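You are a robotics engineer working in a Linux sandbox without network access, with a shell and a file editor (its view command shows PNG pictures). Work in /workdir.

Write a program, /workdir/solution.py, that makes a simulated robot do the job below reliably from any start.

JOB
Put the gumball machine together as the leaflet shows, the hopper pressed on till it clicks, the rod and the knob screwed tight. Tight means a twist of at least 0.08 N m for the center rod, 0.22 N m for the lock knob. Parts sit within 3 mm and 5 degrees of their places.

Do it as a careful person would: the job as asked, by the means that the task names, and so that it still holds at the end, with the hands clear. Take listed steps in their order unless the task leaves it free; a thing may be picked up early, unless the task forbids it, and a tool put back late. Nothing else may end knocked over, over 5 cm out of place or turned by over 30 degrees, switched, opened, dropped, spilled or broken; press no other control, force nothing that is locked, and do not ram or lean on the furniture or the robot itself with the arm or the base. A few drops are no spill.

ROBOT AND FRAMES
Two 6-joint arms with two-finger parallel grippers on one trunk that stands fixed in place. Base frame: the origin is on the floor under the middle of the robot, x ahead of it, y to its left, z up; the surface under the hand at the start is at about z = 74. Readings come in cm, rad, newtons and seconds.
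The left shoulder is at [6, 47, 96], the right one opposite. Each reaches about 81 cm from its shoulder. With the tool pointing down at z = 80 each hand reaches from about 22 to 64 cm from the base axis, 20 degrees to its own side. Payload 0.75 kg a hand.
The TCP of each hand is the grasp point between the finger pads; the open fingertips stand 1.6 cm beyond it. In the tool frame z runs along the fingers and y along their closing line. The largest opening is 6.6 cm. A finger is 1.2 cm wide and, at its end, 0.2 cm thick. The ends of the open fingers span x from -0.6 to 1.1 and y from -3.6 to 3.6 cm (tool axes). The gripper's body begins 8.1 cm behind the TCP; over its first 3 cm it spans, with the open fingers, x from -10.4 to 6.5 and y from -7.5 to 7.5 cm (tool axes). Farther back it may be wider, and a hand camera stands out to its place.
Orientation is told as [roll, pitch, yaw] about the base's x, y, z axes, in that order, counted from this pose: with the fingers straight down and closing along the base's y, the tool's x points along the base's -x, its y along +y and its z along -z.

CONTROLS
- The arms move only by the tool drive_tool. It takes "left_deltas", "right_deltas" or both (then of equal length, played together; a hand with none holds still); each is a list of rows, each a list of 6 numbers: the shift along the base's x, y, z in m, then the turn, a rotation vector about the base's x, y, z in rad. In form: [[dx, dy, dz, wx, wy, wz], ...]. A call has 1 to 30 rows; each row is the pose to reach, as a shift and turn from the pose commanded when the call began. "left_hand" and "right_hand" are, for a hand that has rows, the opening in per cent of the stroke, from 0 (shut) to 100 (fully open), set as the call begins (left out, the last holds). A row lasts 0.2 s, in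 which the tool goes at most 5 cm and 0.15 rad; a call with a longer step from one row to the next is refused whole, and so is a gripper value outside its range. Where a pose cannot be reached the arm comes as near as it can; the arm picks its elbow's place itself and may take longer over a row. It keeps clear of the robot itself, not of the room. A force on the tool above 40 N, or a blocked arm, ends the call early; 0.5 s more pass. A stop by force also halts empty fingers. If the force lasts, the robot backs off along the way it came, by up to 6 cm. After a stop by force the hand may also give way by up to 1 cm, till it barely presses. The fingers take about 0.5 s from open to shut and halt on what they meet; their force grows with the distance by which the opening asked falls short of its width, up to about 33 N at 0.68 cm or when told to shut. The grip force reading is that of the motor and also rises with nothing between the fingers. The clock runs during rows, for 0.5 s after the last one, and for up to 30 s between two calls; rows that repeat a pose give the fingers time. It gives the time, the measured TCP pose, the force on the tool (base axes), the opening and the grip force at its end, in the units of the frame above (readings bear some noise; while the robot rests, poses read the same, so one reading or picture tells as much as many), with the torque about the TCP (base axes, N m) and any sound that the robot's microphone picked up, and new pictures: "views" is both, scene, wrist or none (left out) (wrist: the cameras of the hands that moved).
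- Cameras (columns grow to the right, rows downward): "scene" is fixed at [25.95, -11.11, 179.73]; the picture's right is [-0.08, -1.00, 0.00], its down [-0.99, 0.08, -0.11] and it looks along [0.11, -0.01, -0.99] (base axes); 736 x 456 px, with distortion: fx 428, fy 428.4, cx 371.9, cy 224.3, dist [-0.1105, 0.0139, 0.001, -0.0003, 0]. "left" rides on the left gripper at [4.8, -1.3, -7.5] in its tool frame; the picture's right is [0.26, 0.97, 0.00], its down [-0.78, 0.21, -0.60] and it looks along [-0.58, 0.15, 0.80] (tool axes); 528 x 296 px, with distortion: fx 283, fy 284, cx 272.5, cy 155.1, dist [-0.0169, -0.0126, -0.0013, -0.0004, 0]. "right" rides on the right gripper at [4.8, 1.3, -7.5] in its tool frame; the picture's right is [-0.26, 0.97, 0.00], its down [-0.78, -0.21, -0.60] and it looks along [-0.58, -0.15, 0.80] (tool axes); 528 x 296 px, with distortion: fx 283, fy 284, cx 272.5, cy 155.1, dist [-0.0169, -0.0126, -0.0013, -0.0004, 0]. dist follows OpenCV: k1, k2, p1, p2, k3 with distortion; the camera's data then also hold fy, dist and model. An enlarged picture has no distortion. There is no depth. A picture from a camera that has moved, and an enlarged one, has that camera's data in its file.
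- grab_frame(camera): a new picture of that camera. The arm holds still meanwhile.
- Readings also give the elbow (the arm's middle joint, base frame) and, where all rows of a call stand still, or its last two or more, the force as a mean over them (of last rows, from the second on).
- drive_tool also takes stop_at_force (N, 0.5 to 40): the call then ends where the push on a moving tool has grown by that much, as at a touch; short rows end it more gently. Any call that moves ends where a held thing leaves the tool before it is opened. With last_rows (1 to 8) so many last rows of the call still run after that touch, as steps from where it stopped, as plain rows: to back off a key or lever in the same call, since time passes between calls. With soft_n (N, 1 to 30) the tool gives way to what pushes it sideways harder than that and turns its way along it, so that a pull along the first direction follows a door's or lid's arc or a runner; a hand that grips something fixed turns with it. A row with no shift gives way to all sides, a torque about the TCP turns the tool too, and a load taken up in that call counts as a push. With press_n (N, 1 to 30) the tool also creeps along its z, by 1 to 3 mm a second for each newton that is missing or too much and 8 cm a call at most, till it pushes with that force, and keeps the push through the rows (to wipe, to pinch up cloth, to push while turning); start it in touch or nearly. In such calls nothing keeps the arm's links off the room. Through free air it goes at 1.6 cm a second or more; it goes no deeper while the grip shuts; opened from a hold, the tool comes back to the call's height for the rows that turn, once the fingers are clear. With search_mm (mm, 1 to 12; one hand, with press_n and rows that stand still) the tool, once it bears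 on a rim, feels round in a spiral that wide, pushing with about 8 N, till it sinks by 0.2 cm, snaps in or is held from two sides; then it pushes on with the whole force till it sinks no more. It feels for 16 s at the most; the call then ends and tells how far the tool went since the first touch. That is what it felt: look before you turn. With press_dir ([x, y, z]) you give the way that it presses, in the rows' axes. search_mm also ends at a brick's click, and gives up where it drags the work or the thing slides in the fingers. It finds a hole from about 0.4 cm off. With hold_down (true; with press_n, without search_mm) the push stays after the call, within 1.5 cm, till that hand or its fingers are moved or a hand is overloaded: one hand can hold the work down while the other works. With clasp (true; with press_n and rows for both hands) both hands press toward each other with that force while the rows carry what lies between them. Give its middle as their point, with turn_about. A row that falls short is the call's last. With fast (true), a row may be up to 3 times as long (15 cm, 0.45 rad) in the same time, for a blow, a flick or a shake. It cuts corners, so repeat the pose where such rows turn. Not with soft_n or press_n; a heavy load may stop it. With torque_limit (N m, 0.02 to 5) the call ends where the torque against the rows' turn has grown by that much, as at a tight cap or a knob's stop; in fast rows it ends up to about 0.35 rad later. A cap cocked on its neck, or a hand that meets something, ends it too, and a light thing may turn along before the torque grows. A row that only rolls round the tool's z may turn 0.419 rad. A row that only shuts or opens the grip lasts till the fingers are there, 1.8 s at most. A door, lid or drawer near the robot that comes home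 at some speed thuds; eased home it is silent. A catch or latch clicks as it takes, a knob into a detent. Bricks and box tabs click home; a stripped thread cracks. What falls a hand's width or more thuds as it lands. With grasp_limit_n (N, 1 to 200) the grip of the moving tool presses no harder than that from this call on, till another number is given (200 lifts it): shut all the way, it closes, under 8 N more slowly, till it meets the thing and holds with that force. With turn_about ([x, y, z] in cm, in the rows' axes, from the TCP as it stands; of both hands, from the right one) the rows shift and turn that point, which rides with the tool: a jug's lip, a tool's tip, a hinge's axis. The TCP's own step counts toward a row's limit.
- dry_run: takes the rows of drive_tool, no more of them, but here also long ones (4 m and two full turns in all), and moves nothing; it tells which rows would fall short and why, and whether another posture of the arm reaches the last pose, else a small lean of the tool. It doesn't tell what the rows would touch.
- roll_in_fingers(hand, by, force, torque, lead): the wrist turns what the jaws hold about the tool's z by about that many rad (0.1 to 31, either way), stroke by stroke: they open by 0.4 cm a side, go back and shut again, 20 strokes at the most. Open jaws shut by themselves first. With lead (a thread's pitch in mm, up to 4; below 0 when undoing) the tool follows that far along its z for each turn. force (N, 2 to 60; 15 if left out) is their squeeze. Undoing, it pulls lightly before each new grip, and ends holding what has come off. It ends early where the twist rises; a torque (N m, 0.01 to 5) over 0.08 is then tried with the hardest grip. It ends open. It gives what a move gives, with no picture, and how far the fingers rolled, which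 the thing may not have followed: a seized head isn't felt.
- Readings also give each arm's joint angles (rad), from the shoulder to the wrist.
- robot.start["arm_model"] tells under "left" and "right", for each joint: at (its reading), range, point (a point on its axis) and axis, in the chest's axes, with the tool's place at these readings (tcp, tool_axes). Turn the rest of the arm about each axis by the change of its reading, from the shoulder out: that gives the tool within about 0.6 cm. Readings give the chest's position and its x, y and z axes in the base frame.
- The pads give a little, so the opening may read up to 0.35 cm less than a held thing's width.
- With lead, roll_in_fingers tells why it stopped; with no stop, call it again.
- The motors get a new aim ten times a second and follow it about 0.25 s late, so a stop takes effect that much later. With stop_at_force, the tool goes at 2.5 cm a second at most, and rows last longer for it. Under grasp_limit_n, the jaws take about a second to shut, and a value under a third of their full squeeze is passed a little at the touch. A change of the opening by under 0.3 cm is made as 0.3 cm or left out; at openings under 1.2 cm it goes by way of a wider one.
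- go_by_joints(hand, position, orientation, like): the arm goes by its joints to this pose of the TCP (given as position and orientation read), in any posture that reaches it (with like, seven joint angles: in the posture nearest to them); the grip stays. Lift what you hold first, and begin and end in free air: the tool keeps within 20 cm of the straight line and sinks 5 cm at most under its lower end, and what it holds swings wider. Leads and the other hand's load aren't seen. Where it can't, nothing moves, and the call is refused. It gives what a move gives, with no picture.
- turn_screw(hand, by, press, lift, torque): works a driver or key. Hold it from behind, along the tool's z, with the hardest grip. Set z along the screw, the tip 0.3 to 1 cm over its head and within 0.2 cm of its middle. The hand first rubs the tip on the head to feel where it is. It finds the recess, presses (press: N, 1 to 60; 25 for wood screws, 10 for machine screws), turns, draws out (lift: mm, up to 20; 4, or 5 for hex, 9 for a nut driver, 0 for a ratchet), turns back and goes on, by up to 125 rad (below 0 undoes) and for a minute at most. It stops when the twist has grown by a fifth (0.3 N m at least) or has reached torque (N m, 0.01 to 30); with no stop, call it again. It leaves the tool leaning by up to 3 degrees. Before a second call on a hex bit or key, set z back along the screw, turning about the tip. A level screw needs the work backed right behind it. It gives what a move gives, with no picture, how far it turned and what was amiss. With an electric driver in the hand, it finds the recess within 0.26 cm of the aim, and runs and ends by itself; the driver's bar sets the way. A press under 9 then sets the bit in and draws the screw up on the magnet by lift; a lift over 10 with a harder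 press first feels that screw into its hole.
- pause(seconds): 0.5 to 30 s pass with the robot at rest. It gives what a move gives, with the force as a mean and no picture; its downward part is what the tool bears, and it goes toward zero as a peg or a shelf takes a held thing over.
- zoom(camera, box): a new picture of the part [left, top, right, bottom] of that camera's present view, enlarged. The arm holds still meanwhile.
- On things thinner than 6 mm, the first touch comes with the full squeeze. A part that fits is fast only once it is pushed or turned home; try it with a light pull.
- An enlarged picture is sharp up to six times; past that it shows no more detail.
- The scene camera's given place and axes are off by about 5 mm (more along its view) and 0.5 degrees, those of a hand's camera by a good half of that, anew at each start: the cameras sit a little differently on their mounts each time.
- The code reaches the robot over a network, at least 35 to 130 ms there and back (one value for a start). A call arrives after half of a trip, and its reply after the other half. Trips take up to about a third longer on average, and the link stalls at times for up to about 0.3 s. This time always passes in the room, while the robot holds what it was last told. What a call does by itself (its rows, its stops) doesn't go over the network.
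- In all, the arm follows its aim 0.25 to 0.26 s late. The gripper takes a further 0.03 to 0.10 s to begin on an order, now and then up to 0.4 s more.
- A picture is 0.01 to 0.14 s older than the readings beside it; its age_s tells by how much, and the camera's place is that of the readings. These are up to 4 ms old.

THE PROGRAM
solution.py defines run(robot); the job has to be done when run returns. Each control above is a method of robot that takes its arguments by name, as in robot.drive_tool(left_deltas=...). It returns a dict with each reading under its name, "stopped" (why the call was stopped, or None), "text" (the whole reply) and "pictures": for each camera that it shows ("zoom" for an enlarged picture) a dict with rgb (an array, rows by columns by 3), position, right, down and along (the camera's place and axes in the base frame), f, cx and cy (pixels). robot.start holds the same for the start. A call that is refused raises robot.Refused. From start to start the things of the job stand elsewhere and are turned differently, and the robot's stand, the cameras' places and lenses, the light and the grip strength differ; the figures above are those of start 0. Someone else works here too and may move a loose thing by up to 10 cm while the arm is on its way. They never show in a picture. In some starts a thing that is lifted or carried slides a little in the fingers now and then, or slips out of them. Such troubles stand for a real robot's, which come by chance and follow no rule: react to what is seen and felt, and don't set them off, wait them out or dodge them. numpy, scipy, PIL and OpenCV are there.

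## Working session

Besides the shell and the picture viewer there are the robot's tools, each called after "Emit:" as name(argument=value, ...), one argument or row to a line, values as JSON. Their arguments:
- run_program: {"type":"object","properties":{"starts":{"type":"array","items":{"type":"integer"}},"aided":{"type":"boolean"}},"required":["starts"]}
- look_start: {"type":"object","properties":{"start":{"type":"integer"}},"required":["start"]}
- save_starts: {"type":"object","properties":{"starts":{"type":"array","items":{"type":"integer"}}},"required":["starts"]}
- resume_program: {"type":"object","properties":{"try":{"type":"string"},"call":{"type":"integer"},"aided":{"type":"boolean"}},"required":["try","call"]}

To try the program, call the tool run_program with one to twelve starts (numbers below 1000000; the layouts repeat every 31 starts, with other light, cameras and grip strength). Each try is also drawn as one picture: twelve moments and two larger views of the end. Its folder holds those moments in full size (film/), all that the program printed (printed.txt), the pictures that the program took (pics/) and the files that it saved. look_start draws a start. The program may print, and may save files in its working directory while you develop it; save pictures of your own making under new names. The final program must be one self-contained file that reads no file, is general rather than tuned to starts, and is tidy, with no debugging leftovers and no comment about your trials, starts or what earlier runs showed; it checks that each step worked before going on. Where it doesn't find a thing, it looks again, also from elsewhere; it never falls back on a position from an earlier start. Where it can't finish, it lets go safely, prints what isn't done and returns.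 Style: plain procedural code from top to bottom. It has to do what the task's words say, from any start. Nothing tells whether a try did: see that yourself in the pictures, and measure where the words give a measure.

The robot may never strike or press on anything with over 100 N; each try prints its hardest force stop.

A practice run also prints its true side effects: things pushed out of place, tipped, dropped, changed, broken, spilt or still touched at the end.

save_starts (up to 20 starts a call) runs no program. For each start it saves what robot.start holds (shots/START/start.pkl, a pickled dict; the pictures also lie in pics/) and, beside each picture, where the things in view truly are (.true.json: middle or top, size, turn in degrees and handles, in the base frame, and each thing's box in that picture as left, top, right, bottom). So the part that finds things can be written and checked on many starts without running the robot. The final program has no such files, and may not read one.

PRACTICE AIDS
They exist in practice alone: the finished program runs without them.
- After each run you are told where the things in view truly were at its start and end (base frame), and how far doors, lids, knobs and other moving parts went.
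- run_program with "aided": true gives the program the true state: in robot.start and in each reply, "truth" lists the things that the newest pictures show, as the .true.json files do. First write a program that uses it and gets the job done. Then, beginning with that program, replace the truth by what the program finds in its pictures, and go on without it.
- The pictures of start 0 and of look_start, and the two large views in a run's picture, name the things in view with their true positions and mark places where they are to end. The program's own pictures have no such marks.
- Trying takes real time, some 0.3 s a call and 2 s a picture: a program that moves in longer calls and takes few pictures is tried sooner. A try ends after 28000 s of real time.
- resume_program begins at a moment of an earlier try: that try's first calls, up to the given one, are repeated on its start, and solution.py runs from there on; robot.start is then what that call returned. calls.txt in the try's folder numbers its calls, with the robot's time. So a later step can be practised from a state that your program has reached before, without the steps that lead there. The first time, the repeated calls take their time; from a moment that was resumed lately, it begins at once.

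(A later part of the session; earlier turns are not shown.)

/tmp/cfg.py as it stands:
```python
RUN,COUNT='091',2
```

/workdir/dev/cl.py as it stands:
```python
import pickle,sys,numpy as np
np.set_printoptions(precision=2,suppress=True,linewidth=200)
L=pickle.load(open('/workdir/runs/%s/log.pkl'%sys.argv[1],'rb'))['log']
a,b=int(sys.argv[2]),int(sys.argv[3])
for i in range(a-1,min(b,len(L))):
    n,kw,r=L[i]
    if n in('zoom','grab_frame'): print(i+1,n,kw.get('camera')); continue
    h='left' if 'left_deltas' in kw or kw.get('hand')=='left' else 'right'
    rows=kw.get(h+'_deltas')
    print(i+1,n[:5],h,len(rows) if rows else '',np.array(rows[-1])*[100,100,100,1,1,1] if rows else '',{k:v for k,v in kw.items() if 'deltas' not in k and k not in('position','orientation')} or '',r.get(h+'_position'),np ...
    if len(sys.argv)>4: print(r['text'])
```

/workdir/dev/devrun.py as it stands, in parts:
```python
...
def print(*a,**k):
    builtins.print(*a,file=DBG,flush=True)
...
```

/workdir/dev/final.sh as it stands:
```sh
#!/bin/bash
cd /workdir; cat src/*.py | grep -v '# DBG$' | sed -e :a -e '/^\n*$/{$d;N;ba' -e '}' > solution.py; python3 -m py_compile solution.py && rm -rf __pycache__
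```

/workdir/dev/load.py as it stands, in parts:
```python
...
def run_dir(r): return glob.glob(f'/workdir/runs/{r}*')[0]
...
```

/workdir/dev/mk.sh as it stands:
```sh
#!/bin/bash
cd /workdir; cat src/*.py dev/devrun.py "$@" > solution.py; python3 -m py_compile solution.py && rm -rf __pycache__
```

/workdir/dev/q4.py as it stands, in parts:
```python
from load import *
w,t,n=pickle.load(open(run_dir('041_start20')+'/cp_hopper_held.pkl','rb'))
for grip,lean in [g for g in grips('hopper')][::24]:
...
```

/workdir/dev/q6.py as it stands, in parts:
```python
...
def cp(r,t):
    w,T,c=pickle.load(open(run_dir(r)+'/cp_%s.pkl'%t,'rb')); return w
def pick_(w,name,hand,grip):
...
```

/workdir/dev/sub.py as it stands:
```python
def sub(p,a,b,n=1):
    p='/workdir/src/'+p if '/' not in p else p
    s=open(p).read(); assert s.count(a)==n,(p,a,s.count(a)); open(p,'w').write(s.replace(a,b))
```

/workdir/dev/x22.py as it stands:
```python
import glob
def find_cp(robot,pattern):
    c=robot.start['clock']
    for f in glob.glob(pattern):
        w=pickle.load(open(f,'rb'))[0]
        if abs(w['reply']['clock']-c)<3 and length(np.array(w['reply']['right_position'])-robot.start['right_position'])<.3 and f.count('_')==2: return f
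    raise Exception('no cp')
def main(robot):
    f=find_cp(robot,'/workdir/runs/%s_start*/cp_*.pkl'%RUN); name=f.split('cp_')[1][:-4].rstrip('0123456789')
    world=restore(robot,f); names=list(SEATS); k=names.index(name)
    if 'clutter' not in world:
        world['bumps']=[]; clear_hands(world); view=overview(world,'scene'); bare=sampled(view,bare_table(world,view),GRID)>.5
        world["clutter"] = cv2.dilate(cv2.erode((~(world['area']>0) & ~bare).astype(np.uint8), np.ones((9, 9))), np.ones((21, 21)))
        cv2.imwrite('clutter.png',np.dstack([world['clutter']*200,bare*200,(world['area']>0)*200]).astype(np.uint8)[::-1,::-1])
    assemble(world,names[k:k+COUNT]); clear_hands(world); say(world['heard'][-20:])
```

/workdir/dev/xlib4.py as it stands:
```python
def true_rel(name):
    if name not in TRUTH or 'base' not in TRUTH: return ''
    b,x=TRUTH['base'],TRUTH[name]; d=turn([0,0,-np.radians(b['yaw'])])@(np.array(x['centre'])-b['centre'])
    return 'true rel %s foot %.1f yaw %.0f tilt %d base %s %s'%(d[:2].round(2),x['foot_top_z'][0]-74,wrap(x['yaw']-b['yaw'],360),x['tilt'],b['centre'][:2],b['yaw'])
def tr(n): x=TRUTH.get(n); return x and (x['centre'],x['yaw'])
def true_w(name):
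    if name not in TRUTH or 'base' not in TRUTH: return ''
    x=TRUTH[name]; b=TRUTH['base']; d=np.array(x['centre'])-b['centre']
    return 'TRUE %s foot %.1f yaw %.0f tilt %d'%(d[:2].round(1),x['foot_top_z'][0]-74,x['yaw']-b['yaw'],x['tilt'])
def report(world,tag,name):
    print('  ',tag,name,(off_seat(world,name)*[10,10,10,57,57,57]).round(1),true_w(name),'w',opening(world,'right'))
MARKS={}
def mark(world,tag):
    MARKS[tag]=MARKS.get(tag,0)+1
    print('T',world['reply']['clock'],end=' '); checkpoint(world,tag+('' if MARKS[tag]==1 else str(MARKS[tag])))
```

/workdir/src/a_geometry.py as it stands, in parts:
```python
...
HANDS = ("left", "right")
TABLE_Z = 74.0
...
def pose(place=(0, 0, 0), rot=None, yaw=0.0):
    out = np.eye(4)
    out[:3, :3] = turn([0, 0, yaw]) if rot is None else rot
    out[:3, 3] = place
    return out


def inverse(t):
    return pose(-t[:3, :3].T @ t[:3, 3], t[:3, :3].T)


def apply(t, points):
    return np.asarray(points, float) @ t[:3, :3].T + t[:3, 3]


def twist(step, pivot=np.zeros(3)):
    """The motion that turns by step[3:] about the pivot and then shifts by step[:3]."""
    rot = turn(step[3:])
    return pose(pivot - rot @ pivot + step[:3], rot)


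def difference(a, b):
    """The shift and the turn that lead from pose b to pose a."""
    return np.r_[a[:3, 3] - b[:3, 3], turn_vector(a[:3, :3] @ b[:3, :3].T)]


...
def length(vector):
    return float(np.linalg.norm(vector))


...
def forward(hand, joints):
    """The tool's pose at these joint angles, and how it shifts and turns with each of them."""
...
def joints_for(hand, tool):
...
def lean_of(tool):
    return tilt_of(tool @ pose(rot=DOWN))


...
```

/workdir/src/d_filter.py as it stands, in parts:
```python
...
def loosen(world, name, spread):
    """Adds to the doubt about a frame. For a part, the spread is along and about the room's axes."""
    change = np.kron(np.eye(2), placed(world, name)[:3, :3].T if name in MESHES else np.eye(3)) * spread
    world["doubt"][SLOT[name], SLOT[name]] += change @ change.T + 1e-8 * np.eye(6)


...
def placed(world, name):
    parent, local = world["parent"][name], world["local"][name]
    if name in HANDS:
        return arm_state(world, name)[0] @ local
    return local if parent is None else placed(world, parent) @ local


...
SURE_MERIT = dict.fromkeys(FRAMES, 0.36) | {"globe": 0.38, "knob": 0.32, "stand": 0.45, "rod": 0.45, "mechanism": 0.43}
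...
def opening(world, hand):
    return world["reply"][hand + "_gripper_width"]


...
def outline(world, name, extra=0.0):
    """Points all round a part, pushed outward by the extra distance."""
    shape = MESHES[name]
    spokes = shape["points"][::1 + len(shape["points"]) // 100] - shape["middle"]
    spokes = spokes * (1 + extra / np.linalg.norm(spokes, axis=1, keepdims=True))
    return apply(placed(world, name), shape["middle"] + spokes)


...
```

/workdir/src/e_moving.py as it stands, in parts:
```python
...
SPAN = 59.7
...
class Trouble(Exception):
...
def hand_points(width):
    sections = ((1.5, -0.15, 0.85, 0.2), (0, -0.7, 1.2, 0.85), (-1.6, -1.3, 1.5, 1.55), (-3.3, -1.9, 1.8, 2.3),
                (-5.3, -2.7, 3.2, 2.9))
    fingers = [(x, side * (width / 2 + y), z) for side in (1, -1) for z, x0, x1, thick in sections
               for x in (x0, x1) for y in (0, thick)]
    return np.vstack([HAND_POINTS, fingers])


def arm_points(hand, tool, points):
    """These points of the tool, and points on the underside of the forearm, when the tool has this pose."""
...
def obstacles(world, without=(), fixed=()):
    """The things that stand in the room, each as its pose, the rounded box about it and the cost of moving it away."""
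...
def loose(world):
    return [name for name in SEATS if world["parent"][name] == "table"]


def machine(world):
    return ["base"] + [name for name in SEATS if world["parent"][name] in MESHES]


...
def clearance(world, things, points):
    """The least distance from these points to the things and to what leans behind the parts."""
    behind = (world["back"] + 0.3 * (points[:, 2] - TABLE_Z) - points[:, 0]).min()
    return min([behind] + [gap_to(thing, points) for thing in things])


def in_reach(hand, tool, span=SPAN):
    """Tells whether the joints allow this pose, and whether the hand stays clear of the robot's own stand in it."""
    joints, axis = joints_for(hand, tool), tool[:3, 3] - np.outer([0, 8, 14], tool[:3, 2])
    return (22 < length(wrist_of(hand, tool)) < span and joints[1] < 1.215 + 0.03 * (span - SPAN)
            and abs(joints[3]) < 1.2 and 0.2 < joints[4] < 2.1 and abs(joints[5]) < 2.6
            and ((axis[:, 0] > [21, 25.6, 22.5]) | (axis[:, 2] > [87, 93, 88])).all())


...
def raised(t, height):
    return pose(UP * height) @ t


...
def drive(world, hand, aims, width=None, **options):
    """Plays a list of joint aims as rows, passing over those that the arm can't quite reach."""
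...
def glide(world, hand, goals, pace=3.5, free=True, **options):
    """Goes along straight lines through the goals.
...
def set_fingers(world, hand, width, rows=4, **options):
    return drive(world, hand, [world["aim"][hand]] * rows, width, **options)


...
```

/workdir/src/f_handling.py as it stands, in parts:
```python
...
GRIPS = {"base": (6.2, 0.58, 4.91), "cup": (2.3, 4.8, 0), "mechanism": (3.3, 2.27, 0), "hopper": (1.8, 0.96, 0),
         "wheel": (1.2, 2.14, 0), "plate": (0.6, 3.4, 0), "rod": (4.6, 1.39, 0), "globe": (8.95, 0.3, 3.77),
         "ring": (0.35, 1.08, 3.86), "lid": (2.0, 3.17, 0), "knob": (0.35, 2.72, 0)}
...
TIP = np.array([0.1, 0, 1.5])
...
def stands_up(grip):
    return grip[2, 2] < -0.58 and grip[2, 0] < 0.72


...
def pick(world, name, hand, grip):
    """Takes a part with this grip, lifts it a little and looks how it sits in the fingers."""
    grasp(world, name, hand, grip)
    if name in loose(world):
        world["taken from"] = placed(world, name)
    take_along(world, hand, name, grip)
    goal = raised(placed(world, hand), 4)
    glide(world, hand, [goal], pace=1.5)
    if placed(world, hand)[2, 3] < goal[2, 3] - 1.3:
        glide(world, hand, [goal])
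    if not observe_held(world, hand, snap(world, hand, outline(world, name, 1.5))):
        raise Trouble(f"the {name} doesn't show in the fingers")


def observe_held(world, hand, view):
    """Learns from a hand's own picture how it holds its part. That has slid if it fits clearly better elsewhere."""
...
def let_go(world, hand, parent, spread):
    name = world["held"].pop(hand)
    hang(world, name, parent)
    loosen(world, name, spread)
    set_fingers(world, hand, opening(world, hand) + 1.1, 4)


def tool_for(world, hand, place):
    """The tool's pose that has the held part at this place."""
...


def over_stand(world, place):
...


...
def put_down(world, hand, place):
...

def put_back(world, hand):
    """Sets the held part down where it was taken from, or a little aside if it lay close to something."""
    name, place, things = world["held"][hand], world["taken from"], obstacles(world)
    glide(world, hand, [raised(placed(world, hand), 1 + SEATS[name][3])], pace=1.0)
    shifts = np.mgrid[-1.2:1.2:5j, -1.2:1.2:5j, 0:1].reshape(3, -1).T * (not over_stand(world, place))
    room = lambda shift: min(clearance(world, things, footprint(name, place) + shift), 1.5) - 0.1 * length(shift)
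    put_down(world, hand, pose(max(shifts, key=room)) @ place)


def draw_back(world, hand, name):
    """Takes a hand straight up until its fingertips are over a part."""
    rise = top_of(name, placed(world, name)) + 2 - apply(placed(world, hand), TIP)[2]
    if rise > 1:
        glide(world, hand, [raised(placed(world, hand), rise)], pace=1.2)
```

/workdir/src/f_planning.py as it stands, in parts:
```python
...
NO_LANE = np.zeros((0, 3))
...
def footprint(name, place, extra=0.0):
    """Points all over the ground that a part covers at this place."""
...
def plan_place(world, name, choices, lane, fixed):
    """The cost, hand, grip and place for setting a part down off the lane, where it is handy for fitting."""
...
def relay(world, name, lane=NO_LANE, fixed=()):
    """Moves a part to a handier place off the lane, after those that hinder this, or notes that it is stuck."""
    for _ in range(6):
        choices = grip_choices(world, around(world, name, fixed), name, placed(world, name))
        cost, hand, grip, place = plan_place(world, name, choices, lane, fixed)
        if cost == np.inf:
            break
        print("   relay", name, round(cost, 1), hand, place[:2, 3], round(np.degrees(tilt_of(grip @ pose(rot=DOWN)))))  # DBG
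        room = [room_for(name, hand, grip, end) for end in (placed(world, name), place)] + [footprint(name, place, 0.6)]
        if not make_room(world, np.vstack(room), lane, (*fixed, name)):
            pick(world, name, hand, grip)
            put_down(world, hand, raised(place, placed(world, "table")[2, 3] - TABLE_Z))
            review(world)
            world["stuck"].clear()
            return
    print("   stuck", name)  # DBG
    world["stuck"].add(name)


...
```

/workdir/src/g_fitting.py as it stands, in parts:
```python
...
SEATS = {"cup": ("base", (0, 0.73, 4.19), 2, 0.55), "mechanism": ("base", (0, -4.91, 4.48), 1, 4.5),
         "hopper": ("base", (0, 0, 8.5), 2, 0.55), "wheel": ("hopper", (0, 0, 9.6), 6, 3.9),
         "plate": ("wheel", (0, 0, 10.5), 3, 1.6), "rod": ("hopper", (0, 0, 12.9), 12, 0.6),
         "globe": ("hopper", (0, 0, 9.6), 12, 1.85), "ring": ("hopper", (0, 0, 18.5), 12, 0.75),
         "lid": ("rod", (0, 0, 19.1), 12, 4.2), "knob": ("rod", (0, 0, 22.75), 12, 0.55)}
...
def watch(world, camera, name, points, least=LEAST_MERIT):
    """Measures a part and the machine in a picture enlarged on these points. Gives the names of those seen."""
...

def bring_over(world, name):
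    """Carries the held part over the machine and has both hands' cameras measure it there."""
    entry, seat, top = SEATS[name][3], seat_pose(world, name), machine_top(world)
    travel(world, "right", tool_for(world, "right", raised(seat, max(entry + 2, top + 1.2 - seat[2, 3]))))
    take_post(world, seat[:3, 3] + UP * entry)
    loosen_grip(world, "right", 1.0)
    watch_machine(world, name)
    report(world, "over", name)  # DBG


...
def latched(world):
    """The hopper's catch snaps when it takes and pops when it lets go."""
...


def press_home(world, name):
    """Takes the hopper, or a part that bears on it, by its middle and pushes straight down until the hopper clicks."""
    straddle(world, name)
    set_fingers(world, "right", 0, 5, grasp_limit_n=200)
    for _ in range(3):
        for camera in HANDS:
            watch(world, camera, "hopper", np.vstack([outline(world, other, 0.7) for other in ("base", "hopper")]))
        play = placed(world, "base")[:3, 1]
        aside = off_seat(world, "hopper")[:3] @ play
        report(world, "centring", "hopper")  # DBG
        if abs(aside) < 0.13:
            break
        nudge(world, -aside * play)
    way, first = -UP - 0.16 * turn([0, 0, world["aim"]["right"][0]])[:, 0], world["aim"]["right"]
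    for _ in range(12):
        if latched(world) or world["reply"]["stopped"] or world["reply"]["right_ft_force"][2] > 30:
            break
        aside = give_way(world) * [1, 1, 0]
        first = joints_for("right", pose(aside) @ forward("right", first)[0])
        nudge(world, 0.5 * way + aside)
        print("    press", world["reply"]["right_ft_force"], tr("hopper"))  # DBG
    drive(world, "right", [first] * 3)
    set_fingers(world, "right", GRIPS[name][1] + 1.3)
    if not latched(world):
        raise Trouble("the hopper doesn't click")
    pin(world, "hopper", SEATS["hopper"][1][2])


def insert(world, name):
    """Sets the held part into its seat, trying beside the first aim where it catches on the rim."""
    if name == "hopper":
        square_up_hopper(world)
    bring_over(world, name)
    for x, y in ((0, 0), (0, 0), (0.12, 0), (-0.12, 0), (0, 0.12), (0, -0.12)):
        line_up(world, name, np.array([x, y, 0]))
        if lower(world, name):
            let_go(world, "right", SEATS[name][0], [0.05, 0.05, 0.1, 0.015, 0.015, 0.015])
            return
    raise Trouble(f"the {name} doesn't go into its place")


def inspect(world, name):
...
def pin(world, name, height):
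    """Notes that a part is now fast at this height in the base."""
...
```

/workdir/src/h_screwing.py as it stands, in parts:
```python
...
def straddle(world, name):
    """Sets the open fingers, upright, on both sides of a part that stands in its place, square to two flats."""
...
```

```bash
cd /workdir; cat > /tmp/e.py <<'E'
import sys; sys.path.insert(0,'dev')
from sub import sub
sub('g_fitting.py','''    straddle(world, name)
    set_fingers(world, "right", 0, 5, grasp_limit_n=200)
    for _ in range(3):
        for camera in HANDS:
            watch(world, camera, "hopper", np.vstack([outline(world, other, 0.7) for other in ("base", "hopper")]))
''','''    straddle(world, name)
    set_fingers(world, "right", 0, 5, grasp_limit_n=200)
    points = np.vstack([outline(world, other, 0.7) for other in ("base", "hopper")])
    for _ in range(3):
        for camera in HANDS:
            watch(world, camera, "hopper", points)
''')
sub('g_fitting.py','''world["aim"]["right"][0]])[:, 0], world["aim"]["right"]
    for _ in range(12):''','''world["aim"]["right"][0]])[:, 0], world["aim"]["right"]
    height = world["read"]["right"][2, 3]
    for _ in range(12):''')
sub('g_fitting.py','''    drive(world, "right", [first] * 3)
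    set_fingers(world, "right", GRIPS[name][1] + 1.3)
    if not latched(world):
        raise Trouble("the hopper doesn't click")
    pin(world, "hopper", SEATS["hopper"][1][2])
''','''    # The fingers may have slid down the part; going back up all the way would lift the machine.
    sunk = height - world["read"]["right"][2, 3]
    drive(world, "right", [joints_for("right", raised(forward("right", first)[0], -sunk))] * 3)
    set_fingers(world, "right", GRIPS[name][1] + 1.3)
    if not latched(world):
        raise Trouble("the hopper doesn't click")
    pin(world, "hopper", SEATS["hopper"][1][2])
    loosen(world, "base", [0.5, 0.5, 0, 0, 0, 0.02])
    watch(world, "left", "base", points, SURE_MERIT)
''')
sub('g_fitting.py','''            let_go(world, "right", SEATS[name][0], [0.05, 0.05, 0.1, 0.015, 0.015, 0.015])
            return
''','''            let_go(world, "right", SEATS[name][0], [0.05, 0.05, 0.1, 0.015, 0.015, 0.015])
            return
        if attempt:
            loosen(world, "base", [0.4, 0.4, 0, 0, 0, 0.01])
''')
sub('g_fitting.py','for x, y in ((0, 0), (0, 0), (0.12, 0), (-0.12, 0), (0, 0.12), (0, -0.12)):','for attempt, (x, y) in enumerate(((0, 0), (0, 0), (0.12, 0), (-0.12, 0), (0, 0.12), (0, -0.12))):')
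sub('f_handling.py','''        raise Trouble(f"the {name} doesn't show in the fingers")
''','''        raise Trouble(f"the {name} doesn't show in the fingers")
    if name != "rod" and length(apply(world["local"][name] @ grip, TIP) - TIP) > 0.9:
        raise Trouble(f"the {name} has slid too far in the fingers to be carried")
''')
sub('f_handling.py','''    """Sets the held part down where it was taken from, or a little aside if it lay close to something."""
    name, place, things = world["held"][hand], world["taken from"], obstacles(world)
    glide(world, hand, [raised(placed(world, hand), 1 + SEATS[name][3])], pace=1.0)
    shifts = np.mgrid[-1.2:1.2:5j, -1.2:1.2:5j, 0:1].reshape(3, -1).T * (not over_stand(world, place))
    room = lambda shift: min(clearance(world, things, footprint(name, place) + shift), 1.5) - 0.1 * length(shift)
    put_down(world, hand, pose(max(shifts, key=room)) @ place)
''','''    """Sets the held part down where it was taken from: a little aside or turned, if it or the hand needs that."""
    name, first, things = world["held"][hand], world["taken from"], obstacles(world)
    glide(world, hand, [raised(placed(world, hand), 1 + SEATS[name][3])], pace=1.0)
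    shifts = np.mgrid[-1.2:1.2:5j, -1.2:1.2:5j, 0:1].reshape(3, -1).T * (not over_stand(world, first))
    steps = [np.r_[shift, 0, 0, yaw] for shift in shifts for yaw in np.linspace(-2.8, 2.8, 9)]

    def cost(step):
        place = twist(step, first[:3, 3]) @ first
        tool = tool_for(world, hand, place)
        gaps = [clearance(world, things, points) for points in
                (footprint(name, place), arm_points(hand, tool, hand_points(opening(world, hand) + 1.1)))]
        return (0.1 * length(step[:3]) + 0.3 * abs(step[5]) - min(gaps[0], 1.5) - min(gaps[1], 0.3)
                + 8 * (not in_reach(hand, tool, SPAN + 1)))

    put_down(world, hand, twist(min(steps, key=cost), first[:3, 3]) @ first)
''')
E
dev/py /tmp/e.py; grep -n "def twist" -A8 src/a_geometry.py; cat > dev/q7.py <<'E'
from load import *
import load
def cp(r,t):
    w,T,c=pickle.load(open(run_dir(r)+'/cp_%s.pkl'%t,'rb')); return w
load.glide=lambda *a,**k:None
def put_(w,hand,place):
    tool=tool_for(w,hand,place); print('  put',w['held'][hand],(difference(place,w['taken from'])).round(2),'lean',round(np.degrees(lean_of(tool))),joints_for(hand,tool),in_reach(hand,tool))
load.put_down=put_
for r,t in [('093_start342','wheel2'),('093_start336','hopper_held')]+[(r,n+'_held') for r in ('093_start335','093_start340') for n in SEATS]:
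    w=cp(r,t); t0=time.time(); put_back(w,'right')
print(time.time()-t0)
E
dev/py dev/q7.py
```

```text
45:def twist(step, pivot=np.zeros(3)):
46-    """The motion that turns by step[3:] about the pivot and then shifts by step[:3]."""
47-    rot = turn(step[3:])
48-    return pose(pivot - rot @ pivot + step[:3], rot)
49-
50-
51-def difference(a, b):
52-    """The shift and the turn that lead from pose b to pose a."""
53-    return np.r_[a[:3, 3] - b[:3, 3], turn_vector(a[:3, :3] @ b[:3, :3].T)]
  put wheel [0. 0. 0. 0. 0. 0.] lean 45 [ 0.85  0.43  2.81 -2.53  0.87 -3.05] False
  put hopper [0. 0. 0. 0. 0. 0.] lean 15 [ 1.07  0.96  0.95 -0.22  1.07  0.49] True
  put cup [0. 0. 0. 0. 0. 0.] lean 1 [ 0.62  0.38  2.11 -0.02  0.64 -1.02] True
  put mechanism [0. 0. 0. 0. 0. 0.] lean 0 [ 0.14  0.67  1.5   0.01  0.96 -0.49] True
  put hopper [0. 0. 0. 0. 0. 0.] lean 27 [ 1.03  1.2   0.57  0.27  0.98 -0.61] True
  put wheel [0. 0. 0. 0. 0. 0.] lean 10 [ 0.94  1.15  0.63  0.08  1.21 -0.48] True
  put plate [0. 0. 0. 0. 0. 0.] lean 0 [ 0.94  1.07  0.81 -0.    1.26  0.31] True
  put rod [0. 0. 0. 0. 0. 0.] lean 18 [ 0.53  1.14  0.55 -0.18  1.2   0.58] True
  put globe [0. 0. 0. 0. 0. 0.] lean 0 [0.22 0.84 0.98 0.   1.33 1.32] True
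  put ring [0. 0. 0. 0. 0. 0.] lean 1 [ 0.29  0.71  1.54 -0.02  0.87  0.24] True
  put lid [0. 0. 0. 0. 0. 0.] lean 1 [ 0.27  0.44  2.01 -0.    0.7  -0.23] True
  put knob [0. 0. 0. 0. 0. 0.] lean 0 [ 1.04  1.02  0.92 -0.    1.2  -0.04] True
  put cup [0. 0. 0. 0. 0. 0.] lean 1 [ 0.98  0.97  0.96  0.01  1.22 -1.13] True
  put mechanism [0. 0. 0. 0. 0. 0.] lean 1 [1.1  1.1  0.66 0.02 1.37 2.14] True
  put hopper [0. 0. 0. 0. 0. 0.] lean 1 [1.06 0.97 0.97 0.01 1.22 0.76] True
  put wheel [0. 0. 0. 0. 0. 0.] lean 51 [ 0.99  1.16  0.86  0.39  0.26 -0.45] True
  put plate [0. 0. 0. 0. 0. 0.] lean 50 [ 0.76  1.2   0.78 -0.99  0.85  1.52] True
  put rod [0. 0. 0. 0. 0. 0.] lean 11 [ 0.48  0.93  0.95  0.11  1.09 -0.6 ] True
  put globe [0. 0. 0. 0. 0. 0.] lean 0 [ 0.36  0.81  1.    0.    1.32 -0.98] True
  put ring [0. 0. 0. 0. 0. 0.] lean 0 [ 1.02  0.67  1.62  0.    0.85 -0.02] True
  put lid [0. 0. 0. 0. 0. 0.] lean 27 [ 1.13  1.16  0.64  0.01  0.87 -0.  ] True
  put knob [0. 0. 0. 0. 0. 0.] lean 0 [ 0.79  0.41  2.13  0.    0.59 -2.12] True
0.23969101905822754
```

```bash
cd /workdir; cat > /tmp/e.py <<'E'
import sys,re; sys.path.insert(0,'dev')
from sub import sub
s=open('src/f_handling.py').read()
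a=s.index('def put_back'); b=s.index('def draw_back')
s=s[:a]+'''def put_back(world, hand):
    """Sets the held part down where it was taken from, or a little aside if it lay close to something.

    One that has swung in the fingers may need a place where the hand can lean to suit.
    """
    name, place, things = world["held"][hand], world["taken from"], obstacles(world)
    glide(world, hand, [raised(placed(world, hand), 1 + SEATS[name][3])], pace=1.0)
    shifts = np.mgrid[-1.2:1.2:5j, -1.2:1.2:5j, 0:1].reshape(3, -1).T * (not over_stand(world, place))
    room = lambda shift: min(clearance(world, things, footprint(name, place) + shift), 1.5) - 0.1 * length(shift)
    place, grip = pose(max(shifts, key=room)) @ place, inverse(world["local"][name])
    if stands_up(grip) and not in_reach(hand, place @ grip, SPAN + 2):
        cost, _, _, other = plan_place(world, name, [(0, hand, grip)], NO_LANE, loose(world))
        place = on_table(world, other) if cost < np.inf else place
    put_down(world, hand, place)


def on_table(world, place):
    return raised(place, placed(world, "table")[2, 3] - TABLE_Z)


'''+s[b:]
open('src/f_handling.py','w').write(s)
sub('f_planning.py','raised(place, placed(world, "table")[2, 3] - TABLE_Z)','on_table(world, place)')
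sub('g_fitting.py','''    bring_over(world, name)
    for attempt,''','''    bring_over(world, name)
    as_taken = world["local"][name]
    for attempt,''')
sub('g_fitting.py','''        if attempt:
            loosen(world, "base", [0.4, 0.4, 0, 0, 0, 0.01])
''','''        if attempt:
            loosen(world, "base", [0.4, 0.4, 0, 0, 0, 0.01])
        if length(difference(world["local"][name], as_taken)[3:]) > 0.35:
            break
''')
E
dev/py /tmp/e.py; dev/py dev/q7.py | head -4; grep -n "def lean_of" -A4 src/*.py
```

```text
  put wheel [12.28 37.34  0.04  0.   -0.    0.27] lean 45 [ 1.09  0.9   1.36 -1.16  0.47  1.61] True
  put hopper [0. 0. 0. 0. 0. 0.] lean 15 [ 1.07  0.96  0.95 -0.22  1.07  0.49] True
  put cup [0. 0. 0. 0. 0. 0.] lean 1 [ 0.62  0.38  2.11 -0.02  0.64 -1.02] True
  put mechanism [0. 0. 0. 0. 0. 0.] lean 0 [ 0.14  0.67  1.5   0.01  0.96 -0.49] True
src/a_geometry.py:125:def lean_of(tool):
src/a_geometry.py-126-    return tilt_of(tool @ pose(rot=DOWN))
src/a_geometry.py-127-
src/a_geometry.py-128-
src/a_geometry.py-129-def read_pose(reply, hand):
```

```bash
cd /workdir; echo "RUN,COUNT='093',2" > /tmp/cfg.py; dev/mk.sh dev/xlib4.py dev/x22.py /tmp/cfg.py
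```

```text
(no output)
```

Emit:
resume_program(
  try="093_start342",
  call=237,
  aided=true,
)

```text
start 342: the program ran to its end; ended at 670 s after 175 calls; force stops 0; side effects: none; picture: runs/094_start342/film.png
truly, at the start (base frame, cm): machine base middle [56.2, -16.8, 78.5], turned 109.0 degrees; coin cup middle [32.3, 1.9, 75.9], turned 124.0 degrees; coin mechanism middle [34.1, 13.3, 76.2], turned -155.0 degrees; candy wheel middle [40.1, -15.4, 75.2], turned -57.0 degrees; brush plate middle [50.2, 15.3, 74.8], turned -168.0 degrees; globe middle [60.4, -40.7, 78.8], turned 96.0 degrees; sealing ring middle [43.5, -33.7, 74.6], turned -118.0 degrees; machine lid middle [34.2, -47.6, 75.5], turned -90.0 degrees; hopper middle [47.2, 3.2, 76.5], turned -12.0 degrees; center rod middle [58.3, -27.5, 79.9], turned 90.0 degrees; lock knob middle [57.1, 5.2, 75.0], turned 159.0 degrees
truly, at the end (base frame, cm): machine base middle [44.1, -17.4, 78.5], turned 107.0 degrees; coin cup middle [43.4, -17.6, 80.1], turned 107.0 degrees; coin mechanism middle [49.0, -16.0, 80.7], turned 107.0 degrees; candy wheel middle [44.1, -17.4, 84.9], turned 166.0 degrees; brush plate middle [50.2, 15.3, 74.8], turned -168.0 degrees; globe middle [60.4, -40.7, 78.8], turned 96.0 degrees; sealing ring middle [43.5, -33.7, 74.6], turned -118.0 degrees; machine lid middle [34.2, -47.6, 75.5], turned -90.0 degrees; hopper middle [44.1, -17.4, 85.0], turned -73.0 degrees; center rod middle [58.3, -27.5, 79.9], turned 90.0 degrees; lock knob middle [57.1, 5.2, 75.0], turned 159.0 degrees; green lead middle [36.1, -66.5, 74.3]; green plug middle [46.8, -61.3, 74.6], turned -90.0 degrees; green plug middle [46.8, -71.7, 74.6], turned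 -90.0 degrees; green tray middle [51.6, 44.5, 75.4], turned -90.0 degrees; blue plug middle [46.8, -78.3, 74.6], turned -90.0 degrees
snap
```

Emit:
resume_program(
  try="093_start336",
  call=289,
  aided=true,
)

```text
start 336: the program ran to its end; ended at 822 s after 228 calls; force stops 0; side effects: none; picture: runs/095_start336/film.png
truly, at the start (base frame, cm): machine base middle [34.0, -11.7, 78.5], turned 173.0 degrees; coin cup middle [53.4, -10.6, 75.9], turned -97.0 degrees; coin mechanism middle [33.6, 13.6, 76.2], turned 169.0 degrees; candy wheel middle [57.5, -19.3, 75.2], turned -176.0 degrees; brush plate middle [56.7, 10.6, 74.8], turned 133.0 degrees; globe middle [44.5, -42.7, 78.8], turned -62.0 degrees; sealing ring middle [41.9, -26.2, 74.6], turned 16.0 degrees; machine lid middle [27.6, -33.6, 75.5], turned 176.0 degrees; hopper middle [37.8, 3.5, 76.5], turned -83.0 degrees; center rod middle [53.3, -27.5, 79.9], turned 90.0 degrees; lock knob middle [46.6, -13.5, 75.0], turned -178.0 degrees
truly, at the end (base frame, cm): machine base middle [31.1, -16.7, 78.5], turned 175.0 degrees; coin cup middle [31.0, -17.5, 80.1], turned 175.0 degrees; coin mechanism middle [31.6, -11.6, 80.7], turned 175.0 degrees; candy wheel middle [31.2, -16.7, 84.9], turned 115.0 degrees; brush plate middle [56.7, 10.6, 74.8], turned 133.0 degrees; globe middle [44.5, -42.7, 78.8], turned -62.0 degrees; sealing ring middle [41.9, -26.2, 74.6], turned 16.0 degrees; machine lid middle [27.6, -33.6, 75.5], turned 176.0 degrees; hopper middle [31.1, -16.7, 85.0], turned 175.0 degrees; center rod middle [53.3, -27.5, 79.9], turned 90.0 degrees; lock knob middle [46.6, -13.5, 75.0], turned -178.0 degrees; green lead middle [31.0, -66.5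, 74.3]; green plug middle [41.7, -61.3, 74.6], turned -90.0 degrees; green plug middle [41.7, -71.7, 74.6], turned -90.0 degrees; green tray middle [46.6, 44.5, 75.4], turned -90.0 degrees; blue plug middle [41.8, -78.3, 74.6], turned -90.0 degrees
snap
```

Emit:
resume_program(
  try="093_start342",
  call=567,
  aided=true,
)

```text
start 342: the program ran to its end; ended at 1150 s after 153 calls; force stops 0; side effects: none; picture: runs/096_start342/film.png
truly, at the start (base frame, cm): machine base middle [56.2, -16.8, 78.5], turned 109.0 degrees; coin cup middle [32.3, 1.9, 75.9], turned 124.0 degrees; coin mechanism middle [34.1, 13.3, 76.2], turned -155.0 degrees; candy wheel middle [40.1, -15.4, 75.2], turned -57.0 degrees; brush plate middle [50.2, 15.3, 74.8], turned -168.0 degrees; globe middle [60.4, -40.7, 78.8], turned 96.0 degrees; sealing ring middle [43.5, -33.7, 74.6], turned -118.0 degrees; machine lid middle [34.2, -47.6, 75.5], turned -90.0 degrees; hopper middle [47.2, 3.2, 76.5], turned -12.0 degrees; center rod middle [58.3, -27.5, 79.9], turned 90.0 degrees; lock knob middle [57.1, 5.2, 75.0], turned 159.0 degrees
truly, at the end (base frame, cm): machine base middle [43.4, -17.7, 78.5], turned 107.0 degrees; coin cup middle [42.7, -18.0, 80.1], turned 107.0 degrees; coin mechanism middle [48.3, -16.3, 80.7], turned 107.0 degrees; candy wheel middle [43.4, -17.8, 84.9], turned 168.0 degrees; brush plate middle [43.6, -17.8, 85.3], turned 108.0 degrees; globe middle [60.4, -40.7, 78.8], turned 96.0 degrees; sealing ring middle [43.5, -33.7, 74.6], turned -118.0 degrees; machine lid middle [34.2, -47.6, 75.5], turned -90.0 degrees; hopper middle [43.4, -17.7, 85.0], turned -72.0 degrees; center rod middle [58.3, -27.5,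 79.9], turned 90.0 degrees; lock knob middle [57.1, 5.2, 75.0], turned 159.0 degrees; green lead middle [36.1, -66.5, 74.3]; green plug middle [46.8, -61.3, 74.6], turned -90.0 degrees; green plug middle [46.8, -71.7, 74.6], turned -90.0 degrees; green tray middle [51.6, 44.5, 75.4], turned -90.0 degrees; blue plug middle [46.8, -78.3, 74.6], turned -90.0 degrees
snap
```

```bash
cd /workdir; grep -E "trying again|Stopped|Traceback|SLID|press |out of reach" runs/09[4-6]_start*/dbg.txt | cut -c1-170; dev/py dev/cl.py 094_start342 80 100 | cut -c1-170 | tail -16
```

```text
runs/094_start342/dbg.txt:    press [-1.3, 0.4, 10.0] ([44.3, -17.2, 85.1], -73.0)
runs/094_start342/dbg.txt:    press [-1.7, -1.4, 14.0] ([44.3, -17.2, 85.1], -73.0)
runs/094_start342/dbg.txt:    press [-4.0, -3.2, 16.7] ([44.3, -17.2, 85.1], -73.0)
runs/094_start342/dbg.txt:    press [-5.2, -3.1, 18.4] ([44.3, -17.2, 85.1], -73.0)
runs/094_start342/dbg.txt:    press [-2.0, -0.7, 17.8] ([44.3, -17.2, 85.1], -73.0)
runs/094_start342/dbg.txt:    press [-2.0, -0.4, 20.5] ([44.3, -17.2, 85.0], -73.0)
runs/095_start336/dbg.txt:   SLID hopper right 0.22 0.36 [  1.3   0.6 -15.7   2.6   4.9  -0.8]
runs/095_start336/dbg.txt:hopper: the hopper has slid too far in the fingers to be carried; trying again
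runs/095_start336/dbg.txt:   SLID hopper right 0.4 0.67 [ -2.5  -3.1 -11.6  -2.1  -5.5   1.9]
runs/095_start336/dbg.txt:    press [-1.8, -2.6, 12.1] ([31.2, -16.5, 85.1], 175.0)
runs/095_start336/dbg.txt:    press [-1.4, -3.2, 16.1] ([31.2, -16.5, 85.1], 175.0)
runs/095_start336/dbg.txt:    press [-1.2, -3.8, 17.6] ([31.2, -16.5, 85.1], 175.0)
runs/095_start336/dbg.txt:    press [-2.6, -4.4, 19.4] ([31.2, -16.5, 85.1], 175.0)
runs/095_start336/dbg.txt:    press [-3.8, -4.7, 18.7] ([31.2, -16.5, 85.1], 175.0)
runs/095_start336/dbg.txt:    press [-5.4, -6.9, 34.7] ([31.2, -16.6, 85.0], 175.0)
runs/096_start342/dbg.txt:   SLID wheel right 0.3 0.51 [-4.2 -1.   4.7  4.4 -7.8 -0.3]
runs/096_start342/dbg.txt:plate: the plate isn't where it was; trying again
85 drive right 8 [ 0.07  0.03 -0.04 -0.   -0.    0.  ]  [44.38, -16.52, 86.23] [ 0.67  0.55  0.    1.44  0.01  1.11 -0.66] [1. 0. 1.]  
86 drive right 8 [-0.12 -0.04 -0.11 -0.    0.   -0.  ]  [44.13, -16.67, 85.87] [ 0.67  0.55  0.    1.45  0.    1.1  -0.65] [-2. -2. -0.]  
87 drive right 2 [ 0.07  0.35  0.84  0.01 -0.01 -0.  ]  [44.24, -16.61, 86.09] [ 0.67  0.55  0.    1.45  0.    1.11 -0.65] [-3. -2. -0.]  
88 drive right 5 [0. 0. 0. 0. 0. 0.] {'grasp_limit_n': 200, 'right_hand': 0.0} [44.18, -16.55, 86.1] [ 0.67  0.55  0.    1.45  0.    1.11 -0.65] [-3. -2.  1.]  
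89 zoom left
90 zoom right
91 drive right 3 [-0.09 -0.07 -0.5   0.   -0.    0.  ]  [44.19, -16.55, 86.07] [ 0.67  0.55  0.    1.45  0.    1.1  -0.65] [-1.  0. 10.]  
92 drive right 3 [-0.06 -0.05 -0.5  -0.    0.   -0.  ]  [44.19, -16.54, 86.06] [ 0.67  0.55  0.    1.46  0.    1.09 -0.65] [-2. -1. 14.]  
93 drive right 3 [-0.07 -0.06 -0.5   0.   -0.   -0.  ]  [44.2, -16.52, 86.06] [ 0.67  0.54  0.    1.46  0.    1.08 -0.65] [-4. -3. 17.]  
94 drive right 3 [-0.11 -0.08 -0.5   0.   -0.   -0.  ]  [44.21, -16.5, 85.88] [ 0.67  0.54  0.    1.47  0.01  1.07 -0.65] [-5. -3. 18.]  
95 drive right 3 [-0.1  -0.08 -0.5   0.   -0.    0.  ]  [44.19, -16.43, 85.55] [ 0.67  0.54  0.    1.49  0.01  1.04 -0.65] [-2. -1. 18.]  
96 drive right 3 [-0.07 -0.06 -0.5   0.    0.   -0.  ]  [44.13, -16.47, 85.3] [ 0.67  0.54  0.    1.49  0.01  1.03 -0.65] [-2. -0. 20.] snap 
97 drive right 3 [ 0.38  0.3   2.2  -0.    0.   -0.  ]  [43.91, -16.62, 85.36] [ 0.67  0.55  0.    1.47  0.01  1.08 -0.65] [-1. -1. -3.]  
98 drive right 4 [0. 0. 0. 0. 0. 0.] {'right_hand': 34.24242424242424} [43.9, -16.62, 85.39] [ 0.67  0.55  0.    1.47  0.01  1.08 -0.65] [-2. -1. -1.]  
99 zoom left
100 drive right 8 [-0.09  0.17  6.89  0.02 -0.01  0.  ]  [43.89, -16.59, 90.79] [ 0.67  0.49  0.    1.38  0.01  1.24 -0.65] [ 0. -0. -2.]  
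```

```bash
cd /workdir; dev/final.sh; wc -l solution.py; awk 'length>120' solution.py; grep -n "DBG\|TRUTH\|truth\|pickle\|open(" solution.py; python3 -m pyflakes solution.py 2>&1 | head; python3 - <<'E'
import ast,re
s=open('/workdir/solution.py').read(); t=ast.parse(s)
names=[n.name for n in t.body if isinstance(n,(ast.FunctionDef,ast.ClassDef))]
for n in t.body:
    if isinstance(n,ast.Assign):
        names+=[x.id for tg in n.targets for x in ast.walk(tg) if isinstance(x,ast.Name)]
print('unused',[n for n in names if len(re.findall(r'\b'+n+r'\b',s))<2])
print('dups',{n for n in names if names.count(n)>1})
E
head -30 solution.py; grep -n "#" solution.py | grep -v -- "-----" | cut -c1-160
```

```text
2283 solution.py
python3.13: No module named pyflakes
unused ['run']
dups set()
"""Puts the gumball machine together.

Every part has a small 3-D model. The edges of these models are matched in the pictures, and one Kalman filter
keeps the places of the parts, the hands and the cameras. Lengths are in cm, angles in rad.
"""
import re
from contextlib import suppress

import cv2
import numpy as np
from scipy.spatial import ConvexHull
from scipy.spatial.transform import Rotation

HANDS = ("left", "right")
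TABLE_Z = 74.0
UP = np.array([0.0, 0.0, 1.0])
PLAIN, RED, BLACK, STEEL, GOLD, WHITE, BLUE, GLASS, FINGER = range(9)


# ---------------------------------------------------------------- poses (4 x 4 matrices)

def turn(vector):
    return cv2.Rodrigues(np.array(vector, float))[0]


def turn_vector(rot):
    return Rotation.from_matrix(rot).as_rotvec()


def pose(place=(0, 0, 0), rot=None, yaw=0.0):
620:# The merit from which on a fit is used, and that from which on it shows beyond doubt that a part lies just so.
734:# For each part: its material, the two heights and the two radii between which that shows, and after how many
735:# degrees of turn it looks the same.
742:# For each part that a fall may tip over: the point to hold it by then, and the turns with which it can come to rest.
747:# Places, yaws and leans from which the hands' cameras see all of the table between them.
981:# The rounded box about each part: half its two sizes, the radius that is added all round, and its height.
1286:# For each part: the height of the fingertips, the width between them, and for a part that is taken by its wall
1287:# the wall's distance from the middle.
1533:# The rounded boxes about the machine as it grows.
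1803:# For each part, in the leaflet's order: what it goes on, its place in the base's frame, in how many turns it fits
1804:# there, and how far it slides in. For a screwed part the place is where it stands on the start of its thread.
1812:# These go over a stud. They are held lightly for that, so that they can right themselves on it.
2018:    # The fingers may have slid down the part; going back up all the way would lift the machine.
2098:# For each screwed part: the twist (N m) beyond which it counts as tight, and its height then.
```

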